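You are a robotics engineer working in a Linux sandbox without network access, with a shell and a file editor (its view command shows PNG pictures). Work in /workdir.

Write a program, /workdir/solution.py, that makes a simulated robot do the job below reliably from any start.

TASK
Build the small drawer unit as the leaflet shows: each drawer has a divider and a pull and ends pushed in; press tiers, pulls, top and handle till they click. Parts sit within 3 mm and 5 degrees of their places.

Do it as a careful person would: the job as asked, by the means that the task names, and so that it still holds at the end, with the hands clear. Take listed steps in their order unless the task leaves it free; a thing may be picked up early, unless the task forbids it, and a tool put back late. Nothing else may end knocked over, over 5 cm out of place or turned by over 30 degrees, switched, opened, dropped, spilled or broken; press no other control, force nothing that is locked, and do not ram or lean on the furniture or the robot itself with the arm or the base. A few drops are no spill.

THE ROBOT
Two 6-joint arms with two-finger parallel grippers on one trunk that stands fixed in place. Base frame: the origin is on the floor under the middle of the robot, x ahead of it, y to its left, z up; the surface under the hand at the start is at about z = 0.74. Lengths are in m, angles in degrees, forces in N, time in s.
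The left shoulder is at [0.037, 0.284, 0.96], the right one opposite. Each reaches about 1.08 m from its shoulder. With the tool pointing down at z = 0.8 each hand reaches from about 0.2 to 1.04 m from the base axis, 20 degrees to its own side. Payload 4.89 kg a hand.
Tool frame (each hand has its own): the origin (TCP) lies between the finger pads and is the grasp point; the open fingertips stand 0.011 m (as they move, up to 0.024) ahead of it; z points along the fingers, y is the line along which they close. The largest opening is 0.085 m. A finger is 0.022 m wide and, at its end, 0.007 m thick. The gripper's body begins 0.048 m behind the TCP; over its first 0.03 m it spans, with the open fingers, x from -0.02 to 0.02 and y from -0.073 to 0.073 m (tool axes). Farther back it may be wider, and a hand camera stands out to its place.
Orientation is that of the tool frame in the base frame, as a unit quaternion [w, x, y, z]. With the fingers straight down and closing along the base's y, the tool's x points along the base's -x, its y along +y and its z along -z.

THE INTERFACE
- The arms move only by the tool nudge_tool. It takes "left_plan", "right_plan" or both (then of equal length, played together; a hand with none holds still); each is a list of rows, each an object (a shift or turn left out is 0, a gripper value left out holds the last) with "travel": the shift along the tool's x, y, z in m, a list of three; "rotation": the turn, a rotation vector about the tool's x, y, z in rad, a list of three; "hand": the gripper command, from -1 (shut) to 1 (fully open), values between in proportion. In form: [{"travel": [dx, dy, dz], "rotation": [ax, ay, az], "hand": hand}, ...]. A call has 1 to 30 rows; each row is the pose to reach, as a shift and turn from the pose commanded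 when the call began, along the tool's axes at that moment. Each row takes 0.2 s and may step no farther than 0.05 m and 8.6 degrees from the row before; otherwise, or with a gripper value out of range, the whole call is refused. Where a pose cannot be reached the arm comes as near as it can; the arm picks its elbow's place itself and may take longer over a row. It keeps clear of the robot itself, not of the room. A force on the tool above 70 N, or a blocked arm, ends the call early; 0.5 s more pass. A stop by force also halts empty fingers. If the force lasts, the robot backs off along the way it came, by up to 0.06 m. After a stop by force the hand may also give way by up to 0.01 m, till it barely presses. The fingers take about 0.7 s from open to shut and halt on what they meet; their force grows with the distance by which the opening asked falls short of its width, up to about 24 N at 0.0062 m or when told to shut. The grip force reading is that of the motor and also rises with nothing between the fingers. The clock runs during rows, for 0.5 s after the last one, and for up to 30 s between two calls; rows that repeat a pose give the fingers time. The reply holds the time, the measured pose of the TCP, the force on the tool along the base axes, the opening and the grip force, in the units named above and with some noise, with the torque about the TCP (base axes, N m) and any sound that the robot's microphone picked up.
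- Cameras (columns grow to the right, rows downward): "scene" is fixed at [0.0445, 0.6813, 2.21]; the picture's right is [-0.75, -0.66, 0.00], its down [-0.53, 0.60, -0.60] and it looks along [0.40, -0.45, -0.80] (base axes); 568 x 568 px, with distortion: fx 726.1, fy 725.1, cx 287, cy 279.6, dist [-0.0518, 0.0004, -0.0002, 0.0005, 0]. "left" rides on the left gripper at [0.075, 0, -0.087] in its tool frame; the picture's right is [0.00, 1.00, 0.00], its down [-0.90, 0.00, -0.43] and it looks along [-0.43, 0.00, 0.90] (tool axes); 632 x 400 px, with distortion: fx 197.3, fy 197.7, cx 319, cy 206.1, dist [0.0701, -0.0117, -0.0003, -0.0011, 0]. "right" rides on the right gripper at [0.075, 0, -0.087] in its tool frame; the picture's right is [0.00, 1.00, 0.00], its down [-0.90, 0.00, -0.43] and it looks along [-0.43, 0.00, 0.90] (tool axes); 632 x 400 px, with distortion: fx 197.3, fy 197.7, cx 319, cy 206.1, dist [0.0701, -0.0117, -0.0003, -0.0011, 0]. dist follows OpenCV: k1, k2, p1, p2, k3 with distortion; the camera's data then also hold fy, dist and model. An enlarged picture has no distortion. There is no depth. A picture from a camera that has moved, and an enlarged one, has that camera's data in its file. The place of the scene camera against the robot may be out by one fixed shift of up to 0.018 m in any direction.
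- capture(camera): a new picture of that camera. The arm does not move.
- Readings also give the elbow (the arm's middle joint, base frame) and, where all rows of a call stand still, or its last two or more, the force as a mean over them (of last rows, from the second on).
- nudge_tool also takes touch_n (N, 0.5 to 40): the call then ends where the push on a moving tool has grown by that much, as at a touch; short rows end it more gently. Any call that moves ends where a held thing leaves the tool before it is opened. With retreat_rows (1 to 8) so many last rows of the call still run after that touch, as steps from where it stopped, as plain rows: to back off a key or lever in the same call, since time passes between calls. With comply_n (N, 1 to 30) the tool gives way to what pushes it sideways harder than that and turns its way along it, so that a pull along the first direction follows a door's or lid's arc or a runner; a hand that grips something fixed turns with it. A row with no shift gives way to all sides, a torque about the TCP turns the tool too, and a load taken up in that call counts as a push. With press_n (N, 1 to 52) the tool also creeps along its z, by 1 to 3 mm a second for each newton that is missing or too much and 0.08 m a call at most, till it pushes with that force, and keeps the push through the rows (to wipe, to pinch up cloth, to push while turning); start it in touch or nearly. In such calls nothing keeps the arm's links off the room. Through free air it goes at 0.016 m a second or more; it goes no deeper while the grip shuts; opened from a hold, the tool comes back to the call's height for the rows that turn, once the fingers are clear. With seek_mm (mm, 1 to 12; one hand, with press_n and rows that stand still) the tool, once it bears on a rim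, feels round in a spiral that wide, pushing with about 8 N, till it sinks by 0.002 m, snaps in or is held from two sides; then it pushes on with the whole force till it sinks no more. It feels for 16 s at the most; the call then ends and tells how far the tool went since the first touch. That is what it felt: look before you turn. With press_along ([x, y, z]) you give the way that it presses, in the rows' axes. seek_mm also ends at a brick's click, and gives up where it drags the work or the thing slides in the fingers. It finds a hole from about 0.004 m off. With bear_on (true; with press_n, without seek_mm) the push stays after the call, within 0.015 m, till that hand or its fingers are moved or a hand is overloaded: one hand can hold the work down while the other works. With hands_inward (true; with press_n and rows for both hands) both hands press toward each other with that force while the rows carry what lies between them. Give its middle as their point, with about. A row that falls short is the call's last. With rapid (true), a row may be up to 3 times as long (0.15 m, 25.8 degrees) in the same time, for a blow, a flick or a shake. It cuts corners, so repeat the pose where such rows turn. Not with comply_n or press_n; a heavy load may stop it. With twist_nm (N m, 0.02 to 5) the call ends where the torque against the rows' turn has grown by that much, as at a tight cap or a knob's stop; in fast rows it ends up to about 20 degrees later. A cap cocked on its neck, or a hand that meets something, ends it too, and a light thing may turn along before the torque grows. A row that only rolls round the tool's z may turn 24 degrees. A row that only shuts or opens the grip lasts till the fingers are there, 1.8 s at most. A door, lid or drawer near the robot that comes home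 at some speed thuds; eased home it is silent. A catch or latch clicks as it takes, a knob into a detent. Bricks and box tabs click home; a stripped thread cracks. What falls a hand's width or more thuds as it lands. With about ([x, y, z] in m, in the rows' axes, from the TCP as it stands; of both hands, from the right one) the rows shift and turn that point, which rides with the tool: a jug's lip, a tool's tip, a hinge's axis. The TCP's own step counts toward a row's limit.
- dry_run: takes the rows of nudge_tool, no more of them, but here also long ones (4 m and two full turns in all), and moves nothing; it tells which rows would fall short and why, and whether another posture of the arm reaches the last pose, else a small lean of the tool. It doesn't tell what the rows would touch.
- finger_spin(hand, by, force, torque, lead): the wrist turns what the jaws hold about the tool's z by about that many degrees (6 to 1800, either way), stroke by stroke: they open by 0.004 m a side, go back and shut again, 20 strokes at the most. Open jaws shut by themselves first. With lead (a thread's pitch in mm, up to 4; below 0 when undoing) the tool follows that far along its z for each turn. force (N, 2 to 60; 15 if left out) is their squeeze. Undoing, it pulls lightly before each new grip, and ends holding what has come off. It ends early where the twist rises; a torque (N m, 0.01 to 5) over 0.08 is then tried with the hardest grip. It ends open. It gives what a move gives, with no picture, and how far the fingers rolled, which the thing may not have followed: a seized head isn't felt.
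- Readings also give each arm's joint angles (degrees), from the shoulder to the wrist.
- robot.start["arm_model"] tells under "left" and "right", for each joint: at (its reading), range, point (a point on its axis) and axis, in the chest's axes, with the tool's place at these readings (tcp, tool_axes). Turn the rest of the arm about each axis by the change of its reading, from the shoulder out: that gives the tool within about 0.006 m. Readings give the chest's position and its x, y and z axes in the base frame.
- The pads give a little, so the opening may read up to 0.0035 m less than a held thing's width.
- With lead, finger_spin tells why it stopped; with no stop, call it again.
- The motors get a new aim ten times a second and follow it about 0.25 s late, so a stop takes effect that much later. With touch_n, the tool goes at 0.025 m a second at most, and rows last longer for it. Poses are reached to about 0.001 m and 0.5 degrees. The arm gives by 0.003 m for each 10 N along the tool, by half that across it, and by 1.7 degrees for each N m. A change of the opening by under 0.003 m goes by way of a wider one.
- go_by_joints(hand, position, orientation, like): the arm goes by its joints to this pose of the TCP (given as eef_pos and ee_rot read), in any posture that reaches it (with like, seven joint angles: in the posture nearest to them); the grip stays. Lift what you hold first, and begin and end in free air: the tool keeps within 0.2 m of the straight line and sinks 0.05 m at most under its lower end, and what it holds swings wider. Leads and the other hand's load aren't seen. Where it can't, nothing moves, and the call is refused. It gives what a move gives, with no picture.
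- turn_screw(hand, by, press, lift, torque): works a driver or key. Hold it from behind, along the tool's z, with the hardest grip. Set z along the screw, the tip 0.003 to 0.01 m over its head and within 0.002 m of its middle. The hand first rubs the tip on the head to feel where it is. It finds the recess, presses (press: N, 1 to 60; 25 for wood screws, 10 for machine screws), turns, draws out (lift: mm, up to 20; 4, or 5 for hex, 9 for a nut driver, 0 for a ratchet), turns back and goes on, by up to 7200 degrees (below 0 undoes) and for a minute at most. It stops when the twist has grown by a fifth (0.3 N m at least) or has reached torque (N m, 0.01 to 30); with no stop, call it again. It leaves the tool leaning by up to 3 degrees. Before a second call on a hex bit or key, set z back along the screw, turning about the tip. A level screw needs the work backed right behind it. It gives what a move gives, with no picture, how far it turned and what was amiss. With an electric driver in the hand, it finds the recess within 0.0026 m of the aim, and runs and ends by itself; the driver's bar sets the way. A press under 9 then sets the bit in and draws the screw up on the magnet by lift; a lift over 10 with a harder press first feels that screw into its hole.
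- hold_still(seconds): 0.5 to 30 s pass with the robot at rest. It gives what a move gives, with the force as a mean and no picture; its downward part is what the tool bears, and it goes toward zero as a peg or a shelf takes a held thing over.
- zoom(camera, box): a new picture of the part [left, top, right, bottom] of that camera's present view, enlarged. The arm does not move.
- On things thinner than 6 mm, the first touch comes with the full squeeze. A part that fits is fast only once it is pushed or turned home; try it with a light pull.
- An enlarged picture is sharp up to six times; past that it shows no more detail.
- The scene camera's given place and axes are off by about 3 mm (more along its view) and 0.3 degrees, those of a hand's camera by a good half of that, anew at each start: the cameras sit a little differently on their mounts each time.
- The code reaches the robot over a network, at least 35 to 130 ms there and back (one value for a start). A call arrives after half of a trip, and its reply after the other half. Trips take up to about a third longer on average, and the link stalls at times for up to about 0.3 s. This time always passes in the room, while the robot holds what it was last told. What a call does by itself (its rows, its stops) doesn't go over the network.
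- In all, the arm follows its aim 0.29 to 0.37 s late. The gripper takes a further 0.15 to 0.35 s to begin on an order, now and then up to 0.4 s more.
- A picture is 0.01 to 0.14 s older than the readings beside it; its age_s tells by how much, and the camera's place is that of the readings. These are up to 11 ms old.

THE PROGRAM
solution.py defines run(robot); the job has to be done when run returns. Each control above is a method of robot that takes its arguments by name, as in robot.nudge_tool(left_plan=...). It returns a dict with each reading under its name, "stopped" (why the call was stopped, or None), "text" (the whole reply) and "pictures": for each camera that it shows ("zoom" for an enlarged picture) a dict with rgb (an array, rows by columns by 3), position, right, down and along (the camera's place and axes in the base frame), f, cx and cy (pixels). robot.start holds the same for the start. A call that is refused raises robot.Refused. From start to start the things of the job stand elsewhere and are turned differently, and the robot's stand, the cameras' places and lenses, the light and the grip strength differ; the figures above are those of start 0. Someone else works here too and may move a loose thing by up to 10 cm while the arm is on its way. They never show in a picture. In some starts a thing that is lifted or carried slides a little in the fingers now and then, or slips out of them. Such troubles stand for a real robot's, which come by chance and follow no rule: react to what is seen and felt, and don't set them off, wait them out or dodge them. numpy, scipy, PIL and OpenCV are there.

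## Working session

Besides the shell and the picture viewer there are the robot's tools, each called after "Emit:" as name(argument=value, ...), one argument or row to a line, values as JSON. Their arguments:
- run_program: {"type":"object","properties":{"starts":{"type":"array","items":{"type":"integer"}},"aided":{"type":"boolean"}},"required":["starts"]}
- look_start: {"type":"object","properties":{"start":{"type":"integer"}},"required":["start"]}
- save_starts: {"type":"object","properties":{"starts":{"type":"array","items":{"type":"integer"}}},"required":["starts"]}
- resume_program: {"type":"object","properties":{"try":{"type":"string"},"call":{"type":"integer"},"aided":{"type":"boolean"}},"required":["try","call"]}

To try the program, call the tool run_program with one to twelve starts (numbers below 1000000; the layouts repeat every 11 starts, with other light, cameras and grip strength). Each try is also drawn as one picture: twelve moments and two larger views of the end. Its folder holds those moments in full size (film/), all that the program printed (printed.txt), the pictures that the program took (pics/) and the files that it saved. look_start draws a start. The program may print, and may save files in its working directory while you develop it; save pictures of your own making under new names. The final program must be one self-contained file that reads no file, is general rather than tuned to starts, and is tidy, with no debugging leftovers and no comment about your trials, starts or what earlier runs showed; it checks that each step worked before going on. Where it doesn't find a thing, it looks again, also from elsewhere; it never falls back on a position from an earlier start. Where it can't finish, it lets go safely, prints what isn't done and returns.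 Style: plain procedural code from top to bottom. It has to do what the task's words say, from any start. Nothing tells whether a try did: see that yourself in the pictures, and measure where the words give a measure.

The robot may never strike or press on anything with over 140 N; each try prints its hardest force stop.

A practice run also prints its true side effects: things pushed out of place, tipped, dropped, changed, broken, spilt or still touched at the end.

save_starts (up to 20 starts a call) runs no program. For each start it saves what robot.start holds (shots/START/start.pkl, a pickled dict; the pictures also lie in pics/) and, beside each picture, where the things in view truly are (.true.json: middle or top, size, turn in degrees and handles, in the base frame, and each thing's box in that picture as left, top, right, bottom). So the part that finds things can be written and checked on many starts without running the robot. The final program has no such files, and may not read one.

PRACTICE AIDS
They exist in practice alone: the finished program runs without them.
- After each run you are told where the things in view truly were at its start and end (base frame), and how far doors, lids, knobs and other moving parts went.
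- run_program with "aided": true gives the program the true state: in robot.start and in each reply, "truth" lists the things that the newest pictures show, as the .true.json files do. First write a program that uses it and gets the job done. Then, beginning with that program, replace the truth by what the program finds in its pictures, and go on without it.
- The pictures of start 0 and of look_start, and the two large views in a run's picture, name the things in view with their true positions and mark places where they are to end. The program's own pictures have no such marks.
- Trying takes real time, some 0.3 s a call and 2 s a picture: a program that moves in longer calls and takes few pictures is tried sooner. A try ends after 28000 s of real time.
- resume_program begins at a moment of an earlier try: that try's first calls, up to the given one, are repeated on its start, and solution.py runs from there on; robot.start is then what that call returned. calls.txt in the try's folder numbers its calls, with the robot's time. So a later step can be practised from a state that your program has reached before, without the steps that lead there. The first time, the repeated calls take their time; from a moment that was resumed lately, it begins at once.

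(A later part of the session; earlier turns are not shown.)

```bash
cd /workdir && cat dev/p6_build.py
```

```text
# ------------------------------------------------------------------ joining

# Where each kind of part sits on its base, and how far above that it first meets the base.
SEATS = {"drawer": (0, -0.001, 0.003), "pull": (0, -0.06957, 0.018), "divider": (0, 0.0121, 0.0024),
         "tier": (0, 0, 0.044), "tray": (0, 0, 0.044), "handle": (0, 0, 0.0043)}
RIMS = {"drawer": 0.047, "pull": 0.018, "divider": 0.034, "tier": 0.006, "tray": 0.006, "handle": 0.009}
PRESS_SPOTS = {"pull": (0, 0.006, 0.018), "tier": (0, 0, 0.003), "tray": (0, 0, 0.003), "handle": (0, 0, 0.0407)}

# Drawers and dividers go in leaning, so that one lower edge finds its wall first: that edge's x, z and the lean.
LEANING = {"drawer": [(42.5, 50, 6), (42.5, 36, 6), (46, 36, 6), (46, 36, 0), (45, 30, 0), (45, -4, 0)],
           "divider": [(40, 39, 6), (40, 28, 6), (43.2, 28, 6), (43.2, 28, 0), (42.4, 22, 0), (42.4, -4, 0)]}

# Offsets in mm at which a part is tried in turn; those that lean find their x by themselves.
SEARCH = [(0, 0), (0, 0), (0, 1), (0, -1), (1, 0), (-1, 0), (0, 1.9), (0, -1.9), (1, 1), (-1, -1), (1, -1), (-1, 1), (1.9, 0), (-1.9, 0)]
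LEANING_SEARCH = [(0, 0), (0, -0.9), (0, 0.9), (0, 0), (0, -1.8), (0, 1.8), (-1.2, -0.5), (1.2, 0.5), (-1.2, 0.9), (1.2, -0.9)]


def way_in(kind):
    """Where a part is lowered, from its seat: a drawer comes down further forward, and then slides in."""
    return pose((0, -0.02 * (kind == "drawer"), 0))


def descent(kind):
    """The poses, from its seat, through which a part is lowered."""
    edge = pose((-SHAPES[kind]["high"][0], 0, 0))
    return [pose((x * MM, 0, z * MM), turn((0, 1, 0), lean)) @ edge for x, z, lean in LEANING.get(kind, [])] or [pose(-0.002 * UP)]


def plan_joining(part, base):
    place = base["pose"] @ pose(SEATS[part["kind"]])
    places = [place, place @ pose(axes=turn(UP, 180))] if part["kind"] in SYMMETRIC else [place]
    return plan_move(part, places, 36, way_in(part["kind"]))


def insert(part, base, seat):
    """Lowers the held part onto its seat; where it lands on a rim it is lifted and tried again."""
    hand, kind = holder_of(part), part["kind"]
    entry, gate = seat @ way_in(kind), pose((RIMS[kind] + 0.005) * UP)
    travel(hand, shifted(base["pose"] @ entry @ gate, 0.022 * UP) @ inverse(part["grip"]))
    watch(OTHER[hand], [part, base])
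    for attempt, (x, y) in enumerate(LEANING_SEARCH if kind in LEANING else SEARCH):
        if attempt % 2 == 0:
            pictures = [look(hand, [part], 0.03 if kind == "pull" else 0.015), look(OTHER[hand], [part, base])]
            refit_in_hand(hand, pictures)
            if kind in TWO_FACED and attempt == 0:
                check_front(hand, pictures)
            if not follow(base, pictures):
                raise RuntimeError("the %s is not where it was" % base["name"])
            if plan_joining(part, base) is None:
                raise RuntimeError("the %s sits badly in the fingers" % part["name"])
        aim = base["pose"] @ entry @ pose((x * MM, y * MM, 0))
        clicks = world["clicks"]
        if guide(hand, [shifted(aim @ gate, 0.022 * UP * (attempt == 0)), aim @ gate], 0.004):
            raise RuntimeError("the %s was stopped above its seat" % part["name"])
        steps = [aim @ step for step in descent(kind)]
        guide(hand, steps, 0.0025, touch_n=3)
        if 0.006 < part["pose"][2, 3] - aim[2, 3] < 0.02 and kind in LEANING:
            guide(hand, steps[-1:], 0.0025, touch_n=4)
        if opening_of(hand) < 0.0007:
            raise RuntimeError("the %s has left the fingers" % part["name"])
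        height = part["pose"][2, 3] - aim[2, 3]
        if height < (0.01 if kind in LEANING else 0.0035) or world["clicks"] > clicks:
            break
        guide(hand, [shifted(part["pose"], (gate[2, 3] - height + 0.002) * UP)], 0.004)
    else:
        raise RuntimeError("the %s does not go onto its seat" % part["name"])
    if kind == "drawer":
        guide(hand, [base["pose"] @ place @ pose((0, MM, MM)) for place in (entry, seat)], touch_n=4)
    let_go(hand)


def fingertip_plan(spots, ways, fits=lambda tool: True):
    """The best hand, and its pose, for the shut fingertips to touch the first spot they get at, pointing one of the ways."""
    for spot in spots:
        options = []
        for hand, axes in itertools.product(HANDS, ways):
            tool = pose(spot - axes[:, 2] * tip_ahead(0), axes)
            near = tool @ pose(-0.012 * UP)
            cost = max(strain(hand, tool), strain(hand, shifted(near, 0.06 * UP)))
            if np.isfinite(cost) and clearance(near, 0, others_than()) > 0.003 and fits(tool):
                distance, angle = apart(world["aim"][hand], near)
                options.append((cost + 5 * distance + angle / 200 + lean_of(tool) / 30, hand, tool))
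        if options:
            return min(options, key=lambda option: option[0])[1:]
    raise RuntimeError("the fingertips can't get there")


def drag(part, shift):
    """Slides a part that no grasp gets at, with the shut fingertips on its top, and looks how it lies then."""
    skin, centre = carry(part["pose"], box_skin(part["shape"]["boxes"], 0.003)), centre_of(part)
    spots = [centre + distance * shift / np.linalg.norm(shift) for distance in (0, 0.004, 0.008, 0.012)]
    spots = [np.r_[spot[:2], skin[np.argsort(np.linalg.norm((skin - spot)[:, :2], axis=1))[:60], 2].max()] for spot in spots]
    hand, tool = fingertip_plan(
        spots, [tool_axes(yaw, tilt) for yaw in range(0, 360, 15) for tilt in (0, -15, 15)],
        lambda each: all(clearance(shifted(each, 0.003 * UP + step), 0, others_than(part)) > 0.002 for step in (0, shift, 0.03 * UP)))
    travel(hand, shifted(tool, 0.07 * UP), 0)
    go(hand, shifted(tool, 0.008 * UP), 0.008, touch_n=4)
    if go(hand, shifted(tool, -0.008 * UP), 0.001, touch_n=3):
        go(hand, shifted(world["aim"][hand], shift - 0.7 * MM * UP), 0.003, touch_n=10)
    go(hand, within_reach(hand, shifted(world["aim"][hand], 0.07 * UP)), 0.008)
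    lose(part)
    recognise(part, centre + shift, look_around(part, centre + shift), [])
    if part["pose"] is None:
        raise RuntimeError("the %s is not seen after sliding it" % part["name"])


def press(part):
    """Presses a part down with the shut fingertips, ever harder, till it clicks."""
    hand, tool = fingertip_plan(carry(part["pose"], [PRESS_SPOTS[part["kind"]]]),
                                [tool_axes(yaw_of(part["pose"]) + yaw) for yaw in (0, 90, 180, 270)])
    above, clicks = shifted(tool, 0.06 * UP), world["clicks"]
    travel(hand, above, 0)
    go(hand, shifted(tool, 0.008 * UP), 0.012, touch_n=5)
    for depth in (3, 6, 10, 15, 20, 25):
        if go(hand, shifted(tool, -depth * MM * UP), 0.002) or world["clicks"] > clicks:
            break
    play({hand: straight(world["aim"][hand], shifted(tool, 0.004 * UP), 0.003) + straight(tool, above, 0.015)})
    return hand


def inspect(part, base, seat, hand):
    """Looks how a part lies on its base. Returns how far that is from its seat, in m and degrees, if it is seen."""
    pictures = [look(hand, [part], 0.03 if part["kind"] == "pull" else 0.015), look(OTHER[hand], [part, base])]
    follow(base, pictures)
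    result = {"edges": -1.0}
    for height in (0, RIMS[part["kind"]]):
        place = base["pose"] @ seat @ pose(height * UP)
        if result["edges"] < 0.62:
            other = fit([dict(part, pose=place)], pictures, pose(carry(place, part["shape"]["middle"])), (1.2, 1.2, 1.5, 1.5, 1.5, 1))
            if other["edges"] > result["edges"] + 0.04:
                result = dict(other, place=other["move"] @ place)
    if not is_sound(result, 0.35):
        return np.inf, np.inf
    mount(part, base, inverse(base["pose"]) @ result["place"])
    return apart(seat, part["seat"])


def join(part, base, plan):
    """Sets a part onto its base, presses it if it has to click, and checks how it sits."""
    hand, seat = plan["hand"], inverse(base["pose"]) @ plan["place"]
    if not holder_of(part):
        pick_up(part, plan)
    clicking, clicks = part["kind"] in PRESS_SPOTS, world["clicks"]
    insert(part, base, seat)
    distance, angle = inspect(part, base, seat, hand)
    if clicking and world["clicks"] <= clicks and distance < 0.004:
        distance, angle = inspect(part, base, seat, press(part))
    if world["clicks"] <= clicks and (distance > (0.0015 if clicking else 0.004) or angle > 4):
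        part["astray"] = True
        raise RuntimeError("the %s does not sit right" % part["name"])
    part.update(placed=True, fast=clicking, astray=False)
    if part["kind"] == "drawer":
        seat = upright(*part["seat"][:2, 3], seat[2, 3], yaw_of(part["seat"]))
    mount(part, base, seat)


def push_in(drawer):
    """Pushes a drawer home by its pull."""
    front = drawer["base"]["pose"]
    inward = front[:3, 1]
    knob = carry(drawer["pose"] @ pose(SEATS["pull"]), (0, -0.012, 0.009))
    hand, tool = fingertip_plan([knob - 0.006 * inward - 0.006 * UP],
                                [tool_axes(yaw_of(front) + 90, tilt) for tilt in (45, 55)])
    back = shifted(tool, -0.02 * inward)
    out = SEATS["drawer"][1] - drawer["seat"][1, 3]
    travel(hand, shifted(back, -0.02 * inward), 0)
    go(hand, back, 0.005)
    go(hand, shifted(tool, (out + 0.002) * inward), 0.002, touch_n=6)
    go(hand, shifted(back, -0.02 * inward), 0.005)


def drawers_out():
    """Looks at the front of the unit. Returns the drawers that are not pushed in."""
    drawers = [part for part in world["parts"] if part["kind"] == "drawer" and part["placed"]]
    pulls = [part for part in world["parts"] if part["kind"] == "pull" and part["placed"]]
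    rest()
    for hand in HANDS:
        watch(hand, pulls)
    pictures = [look(hand, drawers + pulls, 0.02) for hand in HANDS]
    for drawer in drawers:
        if not follow(drawer, pictures):
            raise RuntimeError("the %s is not seen in the unit" % drawer["name"])
    return [drawer for drawer in drawers if SEATS["drawer"][1] - drawer["seat"][1, 3] > 0.9 * MM]


# ------------------------------------------------------------------ the job

def still_to_do():
    """The leaflet's steps that are left: the name or kind of each part, and the part that it goes onto."""
    def fitted(kind, base):
        return next((part for part in world["parts"] if part["kind"] == kind and part["placed"]
                     and base is not None and part["base"] is base), None)

    steps, base = [], None
    for name in ("grey tier", "purple tier", "yellow tier", "top tray", "handle"):
        part = named(name)
        steps += [] if part["placed"] else [(name, base)]
        if part["kind"] == "tier":
            drawer = fitted("drawer", part)
            steps += [(kind, onto) for kind, onto in (("drawer", part), ("pull", drawer), ("divider", drawer))
                      if fitted(kind, onto) is None]
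        base = part
    return steps


def rearrange(part, then=lambda moved: True):
    """Makes one move toward having a part where then(part) holds: parks it, passes it over, or makes room around it."""
    plan = plan_parking(part, then)
    if plan:
        return set_down(part, plan)
    plan = plan_handover(part)
    if plan:
        return hand_over(part, plan)
    if holder_of(part):
        return lay_down(holder_of(part))
    part["astray"] = True
    if part["base"] is not None and part["base"]["kind"] != "rack":
        return drag(part, (centre_of(part["base"]) - centre_of(part)) * (1, 1, 0))
    skin = carry(part["pose"], part["shape"]["skin"])
    neighbours = sorted(others_than(part), key=lambda other: gap_to_parts(skin, [other], 0.2).min())
    for other in neighbours:
        plan = not other["placed"] and gap_to_parts(skin, [other], 0.05).min() < 0.04 and plan_parking(other)
        if plan:
            return set_down(other, plan)
    away = (centre_of(part) - centre_of(neighbours[0])) * (1, 1, 0)
    if table_margin(centre_of(part) + 0.1 * away / np.linalg.norm(away)) < 0 or gap_to_parts(skin, neighbours).min() > 0.025:
        away = (world["site"][:3, 3] + (0.1, 0, 0) - centre_of(part)) * (1, 1, 0)
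    return drag(part, 0.03 * away / np.linalg.norm(away))


def lay_foundation(grey):
    """Makes one move toward having the grey tier on a clear site."""
    if "site" not in world:
        world["site"] = choose_site()
    site = world["site"]
    if in_the_way(site):
        return rearrange(grey if holder_of(grey) else in_the_way(site)[0])
    plan = plan_move(grey, [site], rescue=grey["astray"])
    if plan is None:
        return rearrange(grey, lambda moved: plan_move(moved, [site]))
    set_down(grey, plan)
    grey["placed"] = True


def advance(wanted, base):
    """Makes one move toward the next step. What is in a hand comes first, then what has fallen."""
    parts = [part for part in others_than() if wanted in (part["name"], part["kind"]) and not part["placed"]]
    if not parts:
        raise RuntimeError("no %s is to be seen" % wanted)
    urgent = [part for part in others_than() if holder_of(part)] or [
        part for part in others_than() if part["astray"] and (part["kind"] in STEADY or part["kind"] == wanted)]
    if urgent and all(urgent[0] is not part for part in parts):
        return rearrange(urgent[0])
    if base is None:
        return lay_foundation(parts[0])
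    parts = urgent[:1] or [part for part in parts if part["base"] is base] or parts
    plans = [(plan_joining(part, base), part) for part in parts]
    if any(plan for plan, _ in plans):
        plan, part = min((each for each in plans if each[0]), key=lambda each: each[0]["cost"])
        return join(part, base, plan)
    blockers = in_the_way(named("grey tier")["pose"])
    if blockers and not urgent:
        return rearrange(blockers[0])
    return rearrange(parts[0], lambda moved: plan_joining(moved, base))


def rest():
    """Takes both hands up and out of the way."""
    for hand in sorted(HANDS, key=lambda each: -world["aim"][each][2, 3]):
        travel(hand, resting_tool(hand))


def back_off():
    """Notes what has slipped out of the fingers, and draws the hands away from whatever they are close to."""
    for hand, part in world["held"].items():
        if part is not None:
            set_fingers(hand, 0)
            if opening_of(hand) < 0.0007:
                lose(part)
                world["held"][hand], part["astray"] = None, True
    for hand in sorted(HANDS, key=lambda each: world["held"][each] is not None):
        tool, load = tool_at(hand), world["held"][hand]
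        if gap_between_arms(hand, tool, tool_at(OTHER[hand])) < 0:
            go(hand, tool @ pose(-0.1 * UP), 0.01, touch_n=20)
        elif clearance(tool, opening_of(hand), others_than(load), load) < 0.015:
            go(hand, within_reach(hand, shifted(tool, 0.06 * UP)), 0.006, touch_n=20)


def take_stock():
    """Finds out where everything is, at the start or after a step went wrong."""
    if world["calibrated"]:
        back_off()
        for hand, part in world["held"].items():
            if part is not None and (world["setbacks"] > 1 or not fingers_hold(hand, part["grasp"])):
                lay_down(hand)
        rest()
        pictures = survey()
    else:
        pictures = survey() + overview(CLOSE_VIEWS)
        calibrate(pictures, 3.0)
        for part in mounted_on(None):
            if part["pose"] is not None:
                confirm(part, pictures)
        calibrate(pictures, 1.0)
        world["calibrated"] = True
        map_obstacles(pictures)
    for part in mounted_on(None):
        if part["pose"] is None and part["kind"] != "rack":
            hunt(part, pictures)
    if all(part["pose"] is not None for part in world["parts"]):
        map_obstacles(pictures)


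def run(robot):
    begin(robot)
    list_parts()
    work(robot, True)


def work(robot, unsure):
    left, moves = ["pushing the drawers in"], collections.Counter()
    while moves[len(still_to_do())] < 14 and world["setbacks"] < 6:
        steps = still_to_do()
        moves[len(steps)] += 1
        try:
            if unsure:
                take_stock()
            if steps:
                advance(*steps[0])
            else:
                drawers = drawers_out()
                if not drawers:
                    left = []
                    break
                for drawer in drawers:
                    push_in(drawer)
            unsure, world["setbacks"] = False, 0
        except (RuntimeError, ValueError, robot.Refused) as trouble:
            print("Trouble:", trouble)
            unsure, world["setbacks"] = True, world["setbacks"] + 1
    for hand in HANDS:
        try:
            if world["held"][hand] is not None:
                lay_down(hand)
            travel(hand, resting_tool(hand))
        except (RuntimeError, robot.Refused) as trouble:
            print("Trouble:", trouble)
    left = [name for name, _ in still_to_do()] + left
    print("Not done: " + ", ".join(left) if left else "Done.")
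```

```bash
cd /workdir && for f in dev/dbg.py dev/slip.py dev/full.py dev/sub.py dev/off.py tmp/ed.py tmp/hu.py tmp/rec.py tmp/sum.py tmp/v1.py tmp/v3.py tmp/v4.py tmp/t2.py tmp/ba.py; do echo "=== $f"; cat $f; done; ls runs | tail -20; nproc
```

```text
=== dev/dbg.py
# ---- development harness
import pickle,time,traceback,re,base64,zlib
_log=open('log.txt','w'); _n=[RESUME_CALL]; _t0=time.time()
def log(*a):
    _log.write(' '.join(str(x) for x in a)+'\n'); _log.flush()
def r1(v,k=1,n=1): return np.round(np.asarray(v,float)*k,n).tolist()
def show(T): return r1(T[:3,3],1000)+r1(np.degrees(unscrew(T)[3:]),1,2)
class Spy:
    def __init__(s,robot): s.r=robot; s.start=robot.start; s.Refused=robot.Refused
    def __getattr__(s,name):
        f=getattr(s.r,name)
        def call(**k):
            if time.time()-_t0>CAP[0]: raise TimeoutError('cap')
            rep=f(**k); _n[0]+=1
            if 'truth' in rep: _truth[:]=[rep['truth']]
            if name!='zoom':
                hands=[h for h in HANDS if h+'_plan' in k]; t=rep['text']
                snd=' '.join(l for l in t.split('\n') if 'sound' in l.lower() or 'heard' in l.lower())
                log('#%d t%.1f'%(_n[0],rep['clock']),*['%s[%d] %s F%s o%.1f'%(h[0],len(k[h+'_plan']),r1(rep[h+'_eef_pos'],1000),r1(rep.get(h+'_mean force',rep[h+'_force'])),1000*rep[h+'_opening']) for h in hands],
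                    {a:b for a,b in k.items() if 'plan' not in a and a!='press_along'} or '',('STOP:'+rep['stopped'][:110]) if rep['stopped'] else '',snd)
            return rep
        return call
_truth=[]; CAP=[3300]
def save_state(tag):
    w={k:v for k,v in world.items() if k not in('robot','reply')}
    w['last_reply']={k:v for k,v in world['reply'].items() if k not in('pictures','truth')}
    w['lens']={h:dict(v,rgb=np.zeros(v['rgb'].shape,np.uint8)) for h,v in w['lens'].items()}
    open('state_%03d.pkl'%_n[0],'wb').write(zlib.compress(pickle.dumps(w))); log('== state',_n[0],tag,'real %.0f'%(time.time()-_t0))
def load_state(robot):
    world.update(pickle.loads(zlib.decompress(base64.b64decode(RESUME_STATE)))); world.update(robot=robot,reply=robot.start)
    for p in world['parts']: p['shape']=SHAPES[p['kind']]
_fit=fit; _quiet=[0]; _k=[0]
def fit(parts,pictures,frame,spread,rough=False):
    r=_fit(parts,pictures,frame,spread,rough)
    if not _quiet[0]:
        _k[0]+=1; d=inverse(frame)@r['move']@frame
        log('  fit%d'%_k[0],'+'.join(p['name'] for p in parts),[p['hand'][0] for p in pictures],'e%.2f c%.2f'%(r['edges'],r['colour']),[len(p[1]) for p in r['pairs']],show(d))
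        ims=[]
        for pic in pictures[:3]:
            im=(255*(pic['rgb']/255.)**.7).astype(np.uint8)[...,::-1].copy()
            P,uv,n=edge_samples(parts,r['move'],pic,2)
            if len(P)>1:
                st,pl=edge_peaks(pic,uv,n,3)
                for p,o in zip(uv,(st*np.exp(-.5*(pl/.8)**2)).max(1)): cv2.circle(im,tuple(np.round(p*4).astype(int)),2,(0,255,0) if o>.35 else (0,0,255),-1,cv2.LINE_AA,2)
            ims.append(cv2.resize(im,(632,400)))
        cv2.imwrite('fit%03d.jpg'%_k[0],np.hstack(ims),[1,85])
    return r
def _hush(f):
    def g(*a,**k):
        _quiet[0]+=1
        try: return f(*a,**k)
        finally: _quiet[0]-=1
    return g
best_pose=_hush(best_pose); calibrate=_hush(calibrate)

_snap=snap; _meta=[]
def snap(hand,box):
    p=_snap(hand,box); _meta.append(dict({k:v for k,v in p.items() if k!='rgb'},call=_n[0],truth=_truth[0] if _truth else None,parts=[(q['name'],q['pose']) for q in world['parts']])); pickle.dump(_meta,open('meta.pkl','wb')); return p
_print=print
def print(*a):
    log('PRINT',*a)
    if a and a[0]=='Trouble:': log(''.join(traceback.format_exc().splitlines(True)[-9:-1:2]))
    _print(*[str(x)[:90] for x in a])
def _wrap(name,pre,post=None):
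    f=globals()[name]
    def g(*a,**k):
        if pre: log('>>',name,pre(*a,**k))
        r=f(*a,**k)
        if post: log('<<',name,post(r,*a,**k))
        return r
    globals()[name]=g
def _adv(w,b):
    save_state(w); return w
_wrap('advance',_adv)
_wrap('pick_up',lambda p,pl:(p['name'],pl['hand'],'tilt',round(float(lean_of(p['pose']@pl['grasp']['tool']))),'w',round(pl['grasp']['width']*1000,1),r1(pl['grasp']['tool'][:3,3],1000,0),round(float(pl.get('cost',0)),1)))
_wrap('set_down',lambda p,pl:(p['name'],show(pl['place'])))
_wrap('hand_over',lambda p,pl:(p['name'],pl['hand'],show(pl['place']),show(pl['grasp']['tool']),show(pl['second']['tool'])))
_wrap('lay_down',lambda h:h)
def _hunt0(p,pics):
    save_state('hunt '+p['name']); return p['name']
_wrap('hunt',_hunt0,lambda r,p,pics:None if p['pose'] is None else (r1(centre_of(p),1000),'up',r1(p['pose'][2,:3],1,2),'yaw',round(yaw_of(p['pose'])),'TRUE',true_near(p,centre_of(p),.08)))
def true_near(p,c,r):
    return [(r1(t['centre'],1000,0),t.get('yaw'),t.get('tilt')) for t in (_truth[0] if _truth else []) if 'centre' in t and p['kind'] in t['name'].split()[-1] and np.linalg.norm(np.array(t['centre'])-c)<r]
_wrap('recognise',lambda p,s,pics,f:(save_state('recognise '+p['name']),r1(s,1000,0),true_near(p,s,.1))[1:],lambda r,p,s,pics,f:None if p['pose'] is None else (r1(centre_of(p),1000),'up',r1(p['pose'][2,:3],1,2),p['base'] and p['base']['name']))
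_wrap('drag',lambda p,s:(p['name'],r1(s,1000)))
_wrap('evidence',None,None)
_wrap('likely_spots',None,lambda r,p,v:r1(r,1000,0))
fit_freely=_hush(fit_freely)
_wrap('fit_freely',None,lambda r,p,pics,poses:([round(r[1][k],2) for k in('edges','colour','gain')],r1(carry(r[0],p['shape']['middle']),1000),r1(r[0][2,:3],1,2),'gap',r1(gap_to_all(carry(r[0],p['shape']['skin']),p).min(),1000),fit([dict(p,pose=r[0])],pics,r[0],[.1]*6)['edges']>0))
_wrap('press',lambda p:p['name'])
_wrap('push_in',lambda p:(p['name'],show(p['seat'])))
_wrap('inspect',None,lambda r,p,b,s,h:(p['name'],show(inverse(s)@p['seat'])))
_wrap('refit_in_hand',None,lambda r,h,pics:show(world['held'][h]['grip']@world['held'][h]['grasp']['tool']))
_wrap('drawers_out',None,lambda r:[show(p['seat']) for p in world['parts'] if p['kind']=='drawer'])
_wrap('survey',lambda:'',lambda r:[(p['name'],None if p['pose'] is None else r1(p['pose'][:3,3],1000,0)+[round(yaw_of(p['pose']))]) for p in mounted_on(None)])
_wrap('take_stock',lambda:save_state('recover'))
_wrap('guide',None,lambda r,h,places,*a,**k:show(inverse(places[-1])@world['held'][h]['pose']) if world['held'][h] else '')
_best=best_pose
def best_pose(part,pictures,poses):
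    r=_best(part,pictures,poses); log('  best',part['name'],len(poses),'q%.2f'%r[1]); return r
=== dev/slip.py
CHANCE=dict(tier=.15,drawer=.2,pull=.8,divider=1,tray=1,handle=1)
_seen=set(); _r=[None]
class Slippy(Spy):
    def nudge_tool(s,**k):
        f=Spy.__getattr__(s,'nudge_tool'); keys=list(k)
        if len(keys)==1 and len(k[keys[0]])>=6 and _travel[0]:
            h=keys[0][:-5]; p=world['held'][h]
            if p is not None and p['name'] not in _seen:
                _seen.add(p['name'])
                if _r[0].random()<CHANCE[p['kind']]:
                    rows=[dict(r) for r in k[keys[0]]]; n=int(_r[0].integers(0,len(rows)-2)); rows=rows[:n+5]
                    rows[n]['hand']=min(1,2*(opening_of(h)+.007)/FULL_OPENING-1); log('PRINT DROP',p['name'],n)
                    f(**{keys[0]:rows}); f(**{keys[0]:[{'hand':min(1,2*(p['grasp']['width']+.012)/FULL_OPENING-1)}]})
                    return dict(f(**{keys[0]:[{'hand':-1}]}),stopped='the held thing left the tool')
        return f(**k)
_travel=[0]; _tr=travel
def travel(*a,**k):
    _travel[0]=1
    try: return _tr(*a,**k)
    finally: _travel[0]=0
_skip=[]; _std=still_to_do
def still_to_do(): return [s for s in _std() if (s[0],s[1] and s[1]['name']) not in _skip]
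_adv1=advance; _cnt=collections.Counter()
class Skip(Exception): pass
def advance(w,b):
    key=(w,b and b['name']); _cnt[key]+=1
    if w in('pull','divider') and (_cnt[key]>8 or world['setbacks']>3) and not any(world['held'].values()):
        bad=[p for p in world['parts'] if p['kind']==w and not p['placed'] and (p['astray'] or p['pose'] is None)]
        log('PRINT SKIP',key,[p['name'] for p in bad]); _skip.append(key); world['parts'][:]=[p for p in world['parts'] if not any(p is q for q in bad[:1])]; return
    return _adv1(w,b)
_run=run
def run(robot):
    _r[0]=np.random.default_rng(int(robot.start['pictures']['left']['rgb'].sum())+1)
    robot=Slippy(robot)
    try:
        if RESUME_STATE: load_state(robot); work(robot,False)
        else: _run(robot)
    except Exception: log(traceback.format_exc()); _print('CRASH')
    log('== end real %.0f'%(time.time()-_t0))
=== dev/full.py
_run=run
def run(robot):
    robot=Spy(robot)
    try:
        if RESUME_STATE: load_state(robot); work(robot,False)
        else: _run(robot)
    except Exception: log(traceback.format_exc()); _print('CRASH')
    log('== end real %.0f'%(time.time()-_t0))
=== dev/sub.py
def sub(f,a,b):
    s=open('/workdir/dev/'+f).read(); assert a in s,(f,a); open('/workdir/dev/'+f,'w').write(s.replace(a,b))
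def cut(f,a,z,b):
    s=open('/workdir/dev/'+f).read(); i=s.index(a); j=s.index(z,i+1) if z else len(s); open('/workdir/dev/'+f,'w').write(s[:i]+b+s[j:])
=== dev/off.py
# offline helpers
import sys,pickle,json,glob,numpy as np,cv2
def load_code(*parts):
    g={}
    exec(compile(''.join(open(f'/workdir/dev/{p}.py').read()+'\n\n' for p in parts),'code','exec'),g)
    return g
def truth(s):
    t=json.load(open(f'/workdir/shots/{s%11}/pics/000_scene.true.json'))['things']
    for c in('left','right'):
        for u in json.load(open(f'/workdir/shots/{s%11}/pics/000_{c}.true.json'))['things']:
            if not any(v['name']==u['name'] and np.allclose(v['centre'],u['centre'],atol=.002) for v in t): t.append(u)
    return t
class Fake:
    def __init__(s,start): s.start=start
def survey(g,s):
    d=pickle.load(open(f'/workdir/runs/007_start{s}/survey.pkl','rb'))
    g['begin'](Fake(d['start'])); return d['pics']
def overlay(g,pic,parts,k=2,gamma=.7):
    im=cv2.resize((255*(pic['rgb']/255.)**gamma).astype(np.uint8)[...,::-1],None,fx=k,fy=k,interpolation=cv2.INTER_CUBIC).copy()
    for part in parts:
        if part['pose'] is None: continue
        P,uv,n=g['edge_samples']([part],np.eye(4),pic,1)
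        if len(P)<2: continue
        st,pl=g['edge_peaks'](pic,uv,n,3); a=(st*np.exp(-.5*(pl/.8)**2)).max(1)
        for p,o in zip(uv,a):
            cv2.circle(im,tuple(np.round(((p+.5)*k-.5)*4).astype(int)),3,(0,255,0) if o>.35 else (0,0,255),-1,cv2.LINE_AA,2)
    return im
def mont(ims,n,out='/workdir/tmp/a.png'):
    h=max(i.shape[0] for i in ims); w=max(i.shape[1] for i in ims)
    W=np.zeros((h*((len(ims)+n-1)//n),w*n,3),np.uint8)
    for j,im in enumerate(ims):
        if im.ndim==2: im=np.dstack([im]*3)
        W[h*(j//n):h*(j//n)+im.shape[0],w*(j%n):w*(j%n)+im.shape[1]]=im
    cv2.imwrite(out,W)
def plan_view(g,w,title='',extra=(),k=380):
    A=g['AREA']; h=(w['room']==0).sum(2)
    im=np.dstack([np.clip(h*3+(h>0)*40,0,255),(w['margin']>0)*70,(w['margin']>0)*70]).astype(np.uint8)
    im=cv2.resize(im,None,fx=k*.005,fy=k*.005,interpolation=cv2.INTER_NEAREST)
    C=dict(yellow=(0,220,220),purple=(220,0,160),grey=(170,170,170),white=(255,255,255),teal=(120,220,0),wood=(0,110,200))
    def px(P): return np.round((P[:,1::-1]-(A[2],A[0]))*k*4).astype(np.int32)
    for p in list(w['parts'])+list(extra):
        if p['pose'] is None: continue
        c=C.get(p['colour'],(0,0,255))
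        cv2.polylines(im,[cv2.convexHull(px(g['carry'](p['pose'],p['shape']['corners'])))],True,c,1,cv2.LINE_AA,2)
        if p['kind'] in('tier','drawer','pull'): cv2.polylines(im,[px(g['carry'](p['pose'],[(0,0,0),(0,-.04,0)]))],False,c,1,cv2.LINE_AA,2)
    for y in(-.42,.42): cv2.circle(im,tuple(map(int,px(np.array([[.06,y,0]]))[0])),int(.925*k*4),(0,160,0),1,cv2.LINE_AA,2)
    cv2.putText(im,title,(3,18),0,.6,(0,0,255),2); return im
import zlib
def state(g,path):
    w=pickle.loads(zlib.decompress(open(path,'rb').read())); g['world'].clear(); g['world'].update(w)
    for p in w['parts']: p['shape']=g['SHAPES'][p['kind']]
    rep={}
    for h in('left','right'):
        T=w['aim'][h]; q=g['Rotation'].from_matrix(T[:3,:3]).as_quat(); rep.update({h+'_eef_pos':T[:3,3],h+'_ee_rot':np.roll(q,1),h+'_force':[0,0,0],h+'_opening':w['held'][h]['grasp']['width'] if w['held'][h] else .014})
    g['world']['reply']=w.get('last_reply',rep)
def runpic(g,f,hand,opening=.085):
    p=json.load(open(f[:-4]+'.json')); p['rgb']=cv2.imread(f)[...,::-1].copy()
    U,_,V=np.linalg.svd(np.array([p['right'],p['down'],p['along']]).T); p['given']=g['pose'](p['position'],U@V); p['hand']=hand
    p['grippers']=[(p['given']@g['inverse'](g['pose'](g['CAMERA_AT'],g['CAMERA_AXES'])),opening)]; return p

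ALL=('p1_base','p2_see','p3_move','p4_find','p5_job','p6_build')
=== tmp/ed.py
import sys; sys.path.insert(0,'dev')
from sub import *
sub('p2_see.py','(edges - 0.4) * stride','(edges - 0.25) * stride')
sub('p4_find.py','result["gain"] < 0.05 * len','result["gain"] < 0.15 * len')
cut('p5_job.py','def free_places(','def plan_parking(','''def free_places(part):
    """Places on the table, off the building site and away from fallen parts, where the part may stand, the best first."""
    site = named("grey tier")["pose"] if named("grey tier")["placed"] else world.get("site")
    shape, taken = part["shape"], [outline(other["shape"], other["pose"], 0.04 * other["astray"]) for other in others_than(part)]
    taken += [] if site is None else [site_outline(site)]
    grid = table_grid(0.015, 0).reshape(-1, 3)
    reach = np.min([np.linalg.norm(grid[:, :2] - world["arms"][hand]["base"][:2], axis=1) for hand in HANDS], axis=0)
    half = (shape["high"] - shape["low"])[:2].min() / 2
    good = (table_margin(grid) > half + 0.025) & (gap_to_room(grid + 0.01 * UP) > half + 0.01) & (reach < 1.04)
    good &= gap_to_parts(grid + 0.002 * UP, others_than(part), 0.1) > half + 0.012
    costs = 25 * np.maximum(0, reach - 0.84) + 3 * np.linalg.norm(grid - part["pose"][:3, 3], axis=1)
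    options, turns = [], [(yaw, turn(UP, yaw)) for yaw in range(0, 360, 30)]
    for index, (yaw, axes) in itertools.product(np.flatnonzero(good)[np.argsort(costs[good])], turns):
        place = pose(grid[index], axes)
        corners, rim = carry(place, shape["corners"]), outline(shape, place, 0.014)
        margin = table_margin(corners).min()
        if margin > 0.02 and gap_to_room(corners).min() > 0.012 and not any(overlap(rim, other) for other in taken):
            rims = [outline(shape, place, border) for border in (0.025, 0.04)]
            options.append((costs[index] + 0.25 * sum(overlap(each, other) for each in rims for other in taken)
                            + 20 * max(0, 0.06 - margin) + abs(wrapped(yaw - yaw_of(part["pose"]))) / 300, place))
        if len(options) > 4800:
            break
    return sorted(options, key=lambda option: option[0])


''')
sub('p6_build.py','''def fingertip_plan(spot, ways):
    """The best hand, and its pose, for the shut fingertips to touch a spot while they point one of the ways."""
    options = []
    for hand in HANDS:
        for axes in ways:
            tool = pose(spot - axes[:, 2] * tip_ahead(0), axes)
            near = tool @ pose(-0.012 * UP)
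            cost = max(strain(hand, tool), strain(hand, shifted(near, 0.06 * UP)))
< truncated lines 257-295 >
... not seen after sliding it" % part["name"])
''')
sub('p6_build.py','''fingertip_plan(carry(part["pose"], PRESS_SPOTS[part["kind"]]),''','''fingertip_plan(carry(part["pose"], [PRESS_SPOTS[part["kind"]]]),''')
sub('p6_build.py','''fingertip_plan(knob - 0.006 * inward - 0.006 * UP,''','''fingertip_plan([knob - 0.006 * inward - 0.006 * UP],''')
sub('p6_build.py','+ lean_of(tool) / 10, hand, tool))','+ lean_of(tool) / 30, hand, tool))')
cut('p6_build.py','def rearrange(','def lay_foundation(','''def rearrange(part, then=lambda moved: True):
    """Makes one move toward having a part where then(part) holds: parks it, passes it over, or makes room around it."""
    plan = plan_parking(part, then)
    if plan:
        return set_down(part, plan)
    plan = plan_handover(part)
    if plan:
        return hand_over(part, plan)
    if holder_of(part):
        return lay_down(holder_of(part))
    part["astray"] = True
    if part["base"] is not None and part["base"]["kind"] != "rack":
        return drag(part, (centre_of(part["base"]) - centre_of(part)) * (1, 1, 0))
    skin = carry(part["pose"], part["shape"]["skin"])
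    neighbours = sorted(others_than(part), key=lambda other: gap_to_parts(skin, [other], 0.2).min())
    for other in neighbours:
        plan = not other["placed"] and gap_to_parts(skin, [other], 0.05).min() < 0.04 and plan_parking(other)
        if plan:
            return set_down(other, plan)
    away = (centre_of(part) - centre_of(neighbours[0])) * (1, 1, 0)
    if table_margin(centre_of(part) + 0.1 * away / np.linalg.norm(away)) < 0 or gap_to_parts(skin, neighbours).min() > 0.025:
        away = (world["site"][:3, 3] + (0.1, 0, 0) - centre_of(part)) * (1, 1, 0)
    return drag(part, 0.03 * away / np.linalg.norm(away))


''')
cut('p6_build.py','def work(','    for hand in HANDS:\n        try:','''def work(robot, unsure):
    left, moves = ["pushing the drawers in"], collections.Counter()
    while moves[len(still_to_do())] < 14 and world["setbacks"] < 6:
        steps = still_to_do()
        moves[len(steps)] += 1
        try:
            if unsure:
                take_stock()
            if steps:
                advance(*steps[0])
            else:
                drawers = drawers_out()
                if not drawers:
                    left = []
                    break
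                for drawer in drawers:
                    push_in(drawer)
            unsure, world["setbacks"] = False, 0
        except (RuntimeError, ValueError, robot.Refused) as trouble:
            print("Trouble:", trouble)
            unsure, world["setbacks"] = True, world["setbacks"] + 1
''')
sub('p1_base.py','import functools','import collections\nimport functools')
sub('dbg.py','''[(t['name'],r1(t['centre'],1000,0),r1(t.get('size',0),1000,0)) for t in (_truth[0] if _truth else []) if 'centre' in t and p['kind'] in t['name'].split()[-1] and np.linalg.norm(np.array(t['centre'])-centre_of(p))<.08]))''','''true_near(p,centre_of(p),.08)))
def true_near(p,c,r):
    return [(r1(t['centre'],1000,0),t.get('yaw'),t.get('tilt')) for t in (_truth[0] if _truth else []) if 'centre' in t and p['kind'] in t['name'].split()[-1] and np.linalg.norm(np.array(t['centre'])-c)<r]
_wrap('recognise',lambda p,s,pics,f:(save_state('recognise '+p['name']),r1(s,1000,0),true_near(p,s,.1))[1:],lambda r,p,s,pics,f:None if p['pose'] is None else (r1(centre_of(p),1000),'up',r1(p['pose'][2,:3],1,2),p['base'] and p['base']['name']))
_wrap('drag',lambda p,s:(p['name'],r1(s,1000)))''')
sub('dbg.py','''(round(r[1],2),fit([dict(p,pose=r[0])],pics,r[0],(.1,.1,.1,.1,.1,.1))['edges'])''','''([round(r[1][k],2) for k in('edges','colour','gain')],r1(carry(r[0],p['shape']['middle']),1000),r1(r[0][2,:3],1,2),'gap',r1(gap_to_all(carry(r[0],p['shape']['skin']),p).min(),1000),fit([dict(p,pose=r[0])],pics,r[0],[.1]*6)['edges']>0)''')
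sub('dbg.py','''            rep=f(**k); _n[0]+=1
''','''            if time.time()-_t0>CAP[0]: raise TimeoutError('cap')
            rep=f(**k); _n[0]+=1
''')
sub('dbg.py','_truth=[]\n','_truth=[]; CAP=[3300]\n')
sub('dbg.py','''_meta.append(dict({k:v for k,v in p.items() if k!='rgb'},call=_n[0],''','''_meta.append(dict({k:v for k,v in p.items() if k!='rgb'},call=_n[0],truth=_truth[0] if _truth else None,''')
sub('slip.py','CHANCE=dict(tier=.35,drawer=.4,pull=.7,divider=.6,tray=.6,handle=.8)','CHANCE=dict(tier=.15,drawer=.2,pull=.8,divider=1,tray=1,handle=1)')
cut('slip.py','_run=run',None,'''_skip=[]; _std=still_to_do
def still_to_do(): return [s for s in _std() if (s[0],s[1] and s[1]['name']) not in _skip]
_adv1=advance; _cnt=collections.Counter()
class Skip(Exception): pass
def advance(w,b):
    key=(w,b and b['name']); _cnt[key]+=1
    if w in('pull','divider') and (_cnt[key]>8 or world['setbacks']>3) and not any(world['held'].values()):
        bad=[p for p in world['parts'] if p['kind']==w and not p['placed'] and (p['astray'] or p['pose'] is None)]
        log('PRINT SKIP',key,[p['name'] for p in bad]); _skip.append(key); world['parts'][:]=[p for p in world['parts'] if not any(p is q for q in bad[:1])]; return
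    return _adv1(w,b)
_run=run
def run(robot):
    _r[0]=np.random.default_rng(int(robot.start['pictures']['left']['rgb'].sum())+1)
    robot=Slippy(robot)
    try:
        if RESUME_STATE: load_state(robot); work(robot,False)
        else: _run(robot)
    except Exception: log(traceback.format_exc()); _print('CRASH')
    log('== end real %.0f'%(time.time()-_t0))
''')
=== tmp/hu.py
# replays hunts offline: hu.py run [call...]
import sys,re,time; sys.path.insert(0,'tmp')
from v1 import *
def hunts(d):
    L=open(d+'/log.txt').read().split('\n'); out=[]
    for i,l in enumerate(L):
        m=re.match(r'== state (\d+) hunt (.*) real',l)
        if m: out.append((int(m[1]),m[2],next((x for x in L[i:] if x.startswith('<< hunt')),'')))
    return out
def setup(d,c,name):
    state(g,d+'/state_%03d.pkl'%c); part=named(name); M=load_run(d)
    far=[m for m in M if m['call']<=c and abs(m['f']/M[0]['f']-1)<.06][-8:]
    close=[m for m in M if m['call']>c][:4]
    part.setdefault('taken_at',carry(part['last'],part['shape']['middle']))
    return part,[pic(m) for m in far],[pic(m) for m in close]
def evim(v): return np.uint8(127+127*np.clip(v['rgb'],-1,1))
if __name__=='__main__':
  ims=[]
  for a in sys.argv[1:]:
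    d,cs=a.split(':'); d='runs/'+d
    for c,name,was in hunts(d):
        if cs and str(c) not in cs.split(','): continue
        t=time.time(); part,far,close=setup(d,c,name); fv=[evidence(p,part) for p in far]; sp=likely_spots(part,fv)
        print(d,c,name,len(far),np.round(np.array(sp)*1000).tolist(),was[was.find('TRUE'):][:70])
        ff=g['fit_freely']
        def spy(*a):
            r=ff(*a); T=r[0]; print('   e%.2f c%.2f gain %.0f/%d'%(r[1]['edges'],r[1]['colour'],r[1]['gain'],len(part['shape']['points'])),np.round(carry(T,part['shape']['middle'])*1000,1),'up',np.round(T[2,:3],2),'gap %.1f'%(1000*gap_to_all(carry(T,part['shape']['skin']),part).min()))
            ims.extend([cv2.resize(overlay(g,p,[dict(part,pose=T)],1),(474,297)) for p in close[:2]]+[cv2.resize(evim(evidence(p,part)),(474,297)) for p in close[:2]]); return r
        g['fit_freely']=spy; recognise(part,sp[0],close,fv); g['fit_freely']=ff
        print('   ->',part['pose'] is not None,part['base'] and part['base']['name'],'%.0fs'%(time.time()-t))
  mont(ims,4)
=== tmp/rec.py
import sys,re,glob
# recovery story of a run
for d in sorted(sum((glob.glob(f'/workdir/runs/{a}*') for a in sys.argv[1:]),[])):
    print('##',d.split('/')[-1]); on=False
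    for l in open(d+'/log.txt').read().split('\n'):
        if l.startswith('== state'): call=l.split()[2]
        if l.startswith('PRINT DROP'): on=True; print(); print('@'+call,l[6:]); continue
        if l.startswith('PRINT') and 'left the tool' not in l: print('  !',l[6:].replace('Trouble: ','')); on=True
        if not on: continue
        if l.startswith('>> recognise'): print('  @'+call,'look',l[13:])
        if l.startswith('<< fit_freely'): print('     ',l[14:].replace(', True)','').replace(', False)',''))
        if l.startswith('<< recognise') and 'None)' not in l and not l.endswith('None'): print('      in',l.split()[-2:])
        if l.startswith(('>> pick_up','>> drag','>> lay_down')): print('  @'+call,l[3:110])
        if l.startswith(('>> hand_over','>> set_down')): print('  @'+call,l[3:55])
        if l.startswith('<< inspect'): print('  ok',l[11:]); on=False
=== tmp/sum.py
import sys,re,glob,ast
# one line per move
for d in sorted(sum((glob.glob(f'/workdir/runs/{a}*') for a in sys.argv[1:] if not a.startswith('-')),[])):
    L=open(d+'/log.txt').read().split('\n'); print('##',d.split('/')[-1],L[-2][:40]); out=[]; cur=None
    for l in L:
        if l.startswith('== state'): call=l.split()[2]
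        if l.startswith(('>> advance','>> take_stock','>> push_in')): cur=dict(t='@'+call+' '+l[3:].replace('advance ','')[:50],e=[],n=0,x=''); out.append(cur)
        if cur is None: continue
        if l.startswith('>> pick_up'): a=ast.literal_eval(l[11:]); cur['t']+=' [%s %s t%d w%g]'%(a[0],a[1][0],a[3],a[5])
        m=re.match(r'  fit\d+ (.*) \[.*\] e([\d.]+) c([\d.]+)',l)
        if m: cur['e'].append((float(m[2]),float(m[3])))
        if l.startswith('<< refit_in_hand'):
            v=ast.literal_eval(l[17:])
            if max(map(abs,v[:3]))>2.5 or max(map(abs,v[3:]))>1.5: cur['x']+=' SLID'+str(v)
        if "'touch_n': 3" in l: cur['n']+=1
        if 'heard' in l: cur['x']+=' '+l[l.index('heard:')+7:]
        if 'seek_mm' in l: cur['x']+=' SEEK'
        elif 'STOP:' in l and 'changed by as much' not in l: cur['x']+=' '+l.split()[0]+l[l.index('STOP:'):][:90]
        if l.startswith('>> press'): cur['x']+=' PRESS'
        if l.startswith('>> set_down'): cur['x']+=' down'+str([round(v) for v in ast.literal_eval(l[12:])[1][:2]])
        if l.startswith('<< inspect'): v=ast.literal_eval(l[11:])[1]; cur['x']+=' ok' if max(map(abs,v))<1.2 else ' off'+str(v)
        if l.startswith('PRINT'): cur['x']+=' !'+l[6:]
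        if l.startswith('<< drawers_out'): cur['x']+=' out'+str([round(-1-v[1],1) for v in ast.literal_eval(l[15:])])
        if l.startswith('<< survey'): cur['x']+=' lost'+str([n for n,p in ast.literal_eval(l[10:]) if p is None])
    for c in out:
        plain=c['n']<=1 and c['x'].strip() in('ok','snap ok') and min(c['e'])[0]>.5
        if '-a' in sys.argv or not plain: print(c['t'],'n%d'%c['n'],'e%.2f c%.2f'%(min(c['e'])[0],min(v for _,v in c['e'])) if c['e'] else '',c['x'])
=== tmp/v1.py
import sys; sys.path.insert(0,'tmp')
from ba import *
def calls(d,a,b): return [m for m in load_run(d) if a<m['call']<=b]
if __name__=='__main__':
    ims=[]
    for a in sys.argv[1:]:
        d,x,y=a.split(':')
        for m in calls('runs/'+d,int(x),int(y)):
            im=cv2.resize((255*(pic(m)['rgb'][...,::-1]/255.)**.7).astype(np.uint8),(474,300)); cv2.putText(im,'%s %d'%(d,m['call']),(3,14),0,.5,(0,0,255),1); ims.append(im)
    mont(ims,4)
=== tmp/v3.py
import sys; sys.path.insert(0,'tmp')
from hu import *
ims=[]
for a in sys.argv[1:]:
    d,c=a.split(':'); d='runs/'+d; c,name,_=next(h for h in hunts(d) if h[0]==int(c)); part,far,close=setup(d,c,name)
    ims+=[cv2.resize(np.dstack([evim(evidence(p,part))]*3)//2+cv2.pyrDown(p['rgb'][...,::-1])//2,(474,297)) for p in far]
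mont(ims,4)
=== tmp/v4.py
import sys; sys.path.insert(0,'tmp')
from hu import *
ims=[]
for a in sys.argv[1:]:
    d,c=a.split(':'); d='runs/'+d; c,name,_=next(h for h in hunts(d) if h[0]==int(c)); part,far,close=setup(d,c,name)
    fv=[evidence(p,part) for p in far]; recognise(part,likely_spots(part,fv)[0],close,fv); T=part['pose']
    for P in (T,spun(T,centre_of(part),T[:3,1],180)):
        r=fit([dict(part,pose=P)],close,pose(centre_of(part)),[1]*3+[2]*3); P=r['move']@P; print(a,np.round(P[2,:3],2),{k:round(r[k],2) for k in('edges','gain','colour')},[round(fit([dict(part,pose=P)],[p],P,[.2]*6)['gain']) for p in close])
        for p in close:
            im=overlay(g,p,[dict(part,pose=P)],3); u,v=(3*pixels(p,centre_of(part))).astype(int); ims.append(im[max(0,v-160):v+160,max(0,u-200):u+200])
mont(ims,4)
=== tmp/t2.py
import sys; sys.path.insert(0,'tmp')
from hu import *
d='runs/023_start4'; part,far,close=setup(d,85,'pull 1'); fv=[evidence(p,part) for p in far]; recognise(part,likely_spots(part,fv)[0],close,fv)
for p in world['parts']: p.setdefault('taken_at',np.zeros(3))
def stop(name):
    def f(*a,**k): print(name,[x if isinstance(x,(str,int,float)) else np.round(unscrew(x),3) if isinstance(x,np.ndarray) else '' for x in a],k); return 'x' if name=='go' else None
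    g[name]=f
for n in('travel','go','set_down','hand_over','look_around'): stop(n)
g['recognise']=lambda p,*a: p.update(pose=np.eye(4))
t=time.time(); advance('pull',named('drawer 1')); print(time.time()-t)
=== tmp/ba.py
import sys; sys.path.insert(0,'dev')
from off import *
g=load_code(*ALL); globals().update(g)
def load_run(d):
    meta=pickle.load(open(d+'/meta.pkl','rb')); fs=sorted(glob.glob(d+'/pics/*_zoom.png'),key=lambda f:int(f.split('/')[-1].split('_')[0]))
    assert len(fs)==len(meta),(len(fs),len(meta))
    for m,f in zip(meta,fs): m['file']=f
    return meta
def pic(m): return dict(m,rgb=cv2.imread(m['file'])[...,::-1].copy())
if __name__=='__main__':
  d=sys.argv[1]; meta=load_run(d); states=sorted(glob.glob(d+'/state_*.pkl')); calls=[int(s[-7:-4]) for s in states]
  groups=[]
  for i in range(14,len(meta)-1):
    a,b=meta[i],meta[i+1]
    if b['call']==a['call']+1 and a['hand']!=b['hand']:
        k=max(j for j,c in enumerate(calls) if c<=a['call']); state(g,states[k])
        for p,(n,T) in zip(world['parts'],a['parts']): p['pose']=T
        grey=named('grey tier'); G=with_riders(grey,grey['pose'],True); P=[]
        for m in(a,b):
            r=fit_standing(G,[pic(m)],1.2,.6)
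            if r['edges']>.5 and len(r['pairs'][0][1])>150: q,pts,sp,ac=r['pairs'][0]; P.append((m,pts[::3],sp[::3],ac[::3]))
        if len(P)==2: groups.append((centre_of(grey),P))
  print(len(groups),'pairs; table',world['table']); m0={h:world['mount'][h].copy() for h in HANDS}; U=np.r_[[MM]*3,[np.radians(.1)]*3]
  print('mount',[np.round(m0[h]/U,1).tolist() for h in HANDS])
  def res(v,free):
    world['mount']={h:m0[h]+free*U*v[6*k:6*k+6] for k,h in enumerate(HANDS)}; out=[v[:13]*.3]
    for (c,P),(x,y,w) in zip(groups,v[13:].reshape(-1,3)):
        M=pose(c+MM*np.r_[x,y,free*v[12]],turn(UP,w))@pose(-c)
        out+=[((pixels(m,carry(M,pts))-sp)*ac).sum(1) for m,pts,sp,ac in P]
    return np.concatenate(out)
  for free in(0,1):
    r=least_squares(res,np.zeros(13+3*len(groups)),loss='soft_l1',f_scale=.4,args=(free,),max_nfev=15)
    print('rms',np.sqrt((r.fun**2).mean()).round(3),np.round(r.x[:6],1),np.round(r.x[6:12],1),np.round(r.x[12],2))
021_start17
021_start18
021_start19
021_start20
022_start15
022_start19
022_start21
022_start23
022_start24
022_start25
022_start26
022_start27
023_start1
023_start3
023_start4
023_start6
024_start2
024_start5
024_start7
024_start8
2
```

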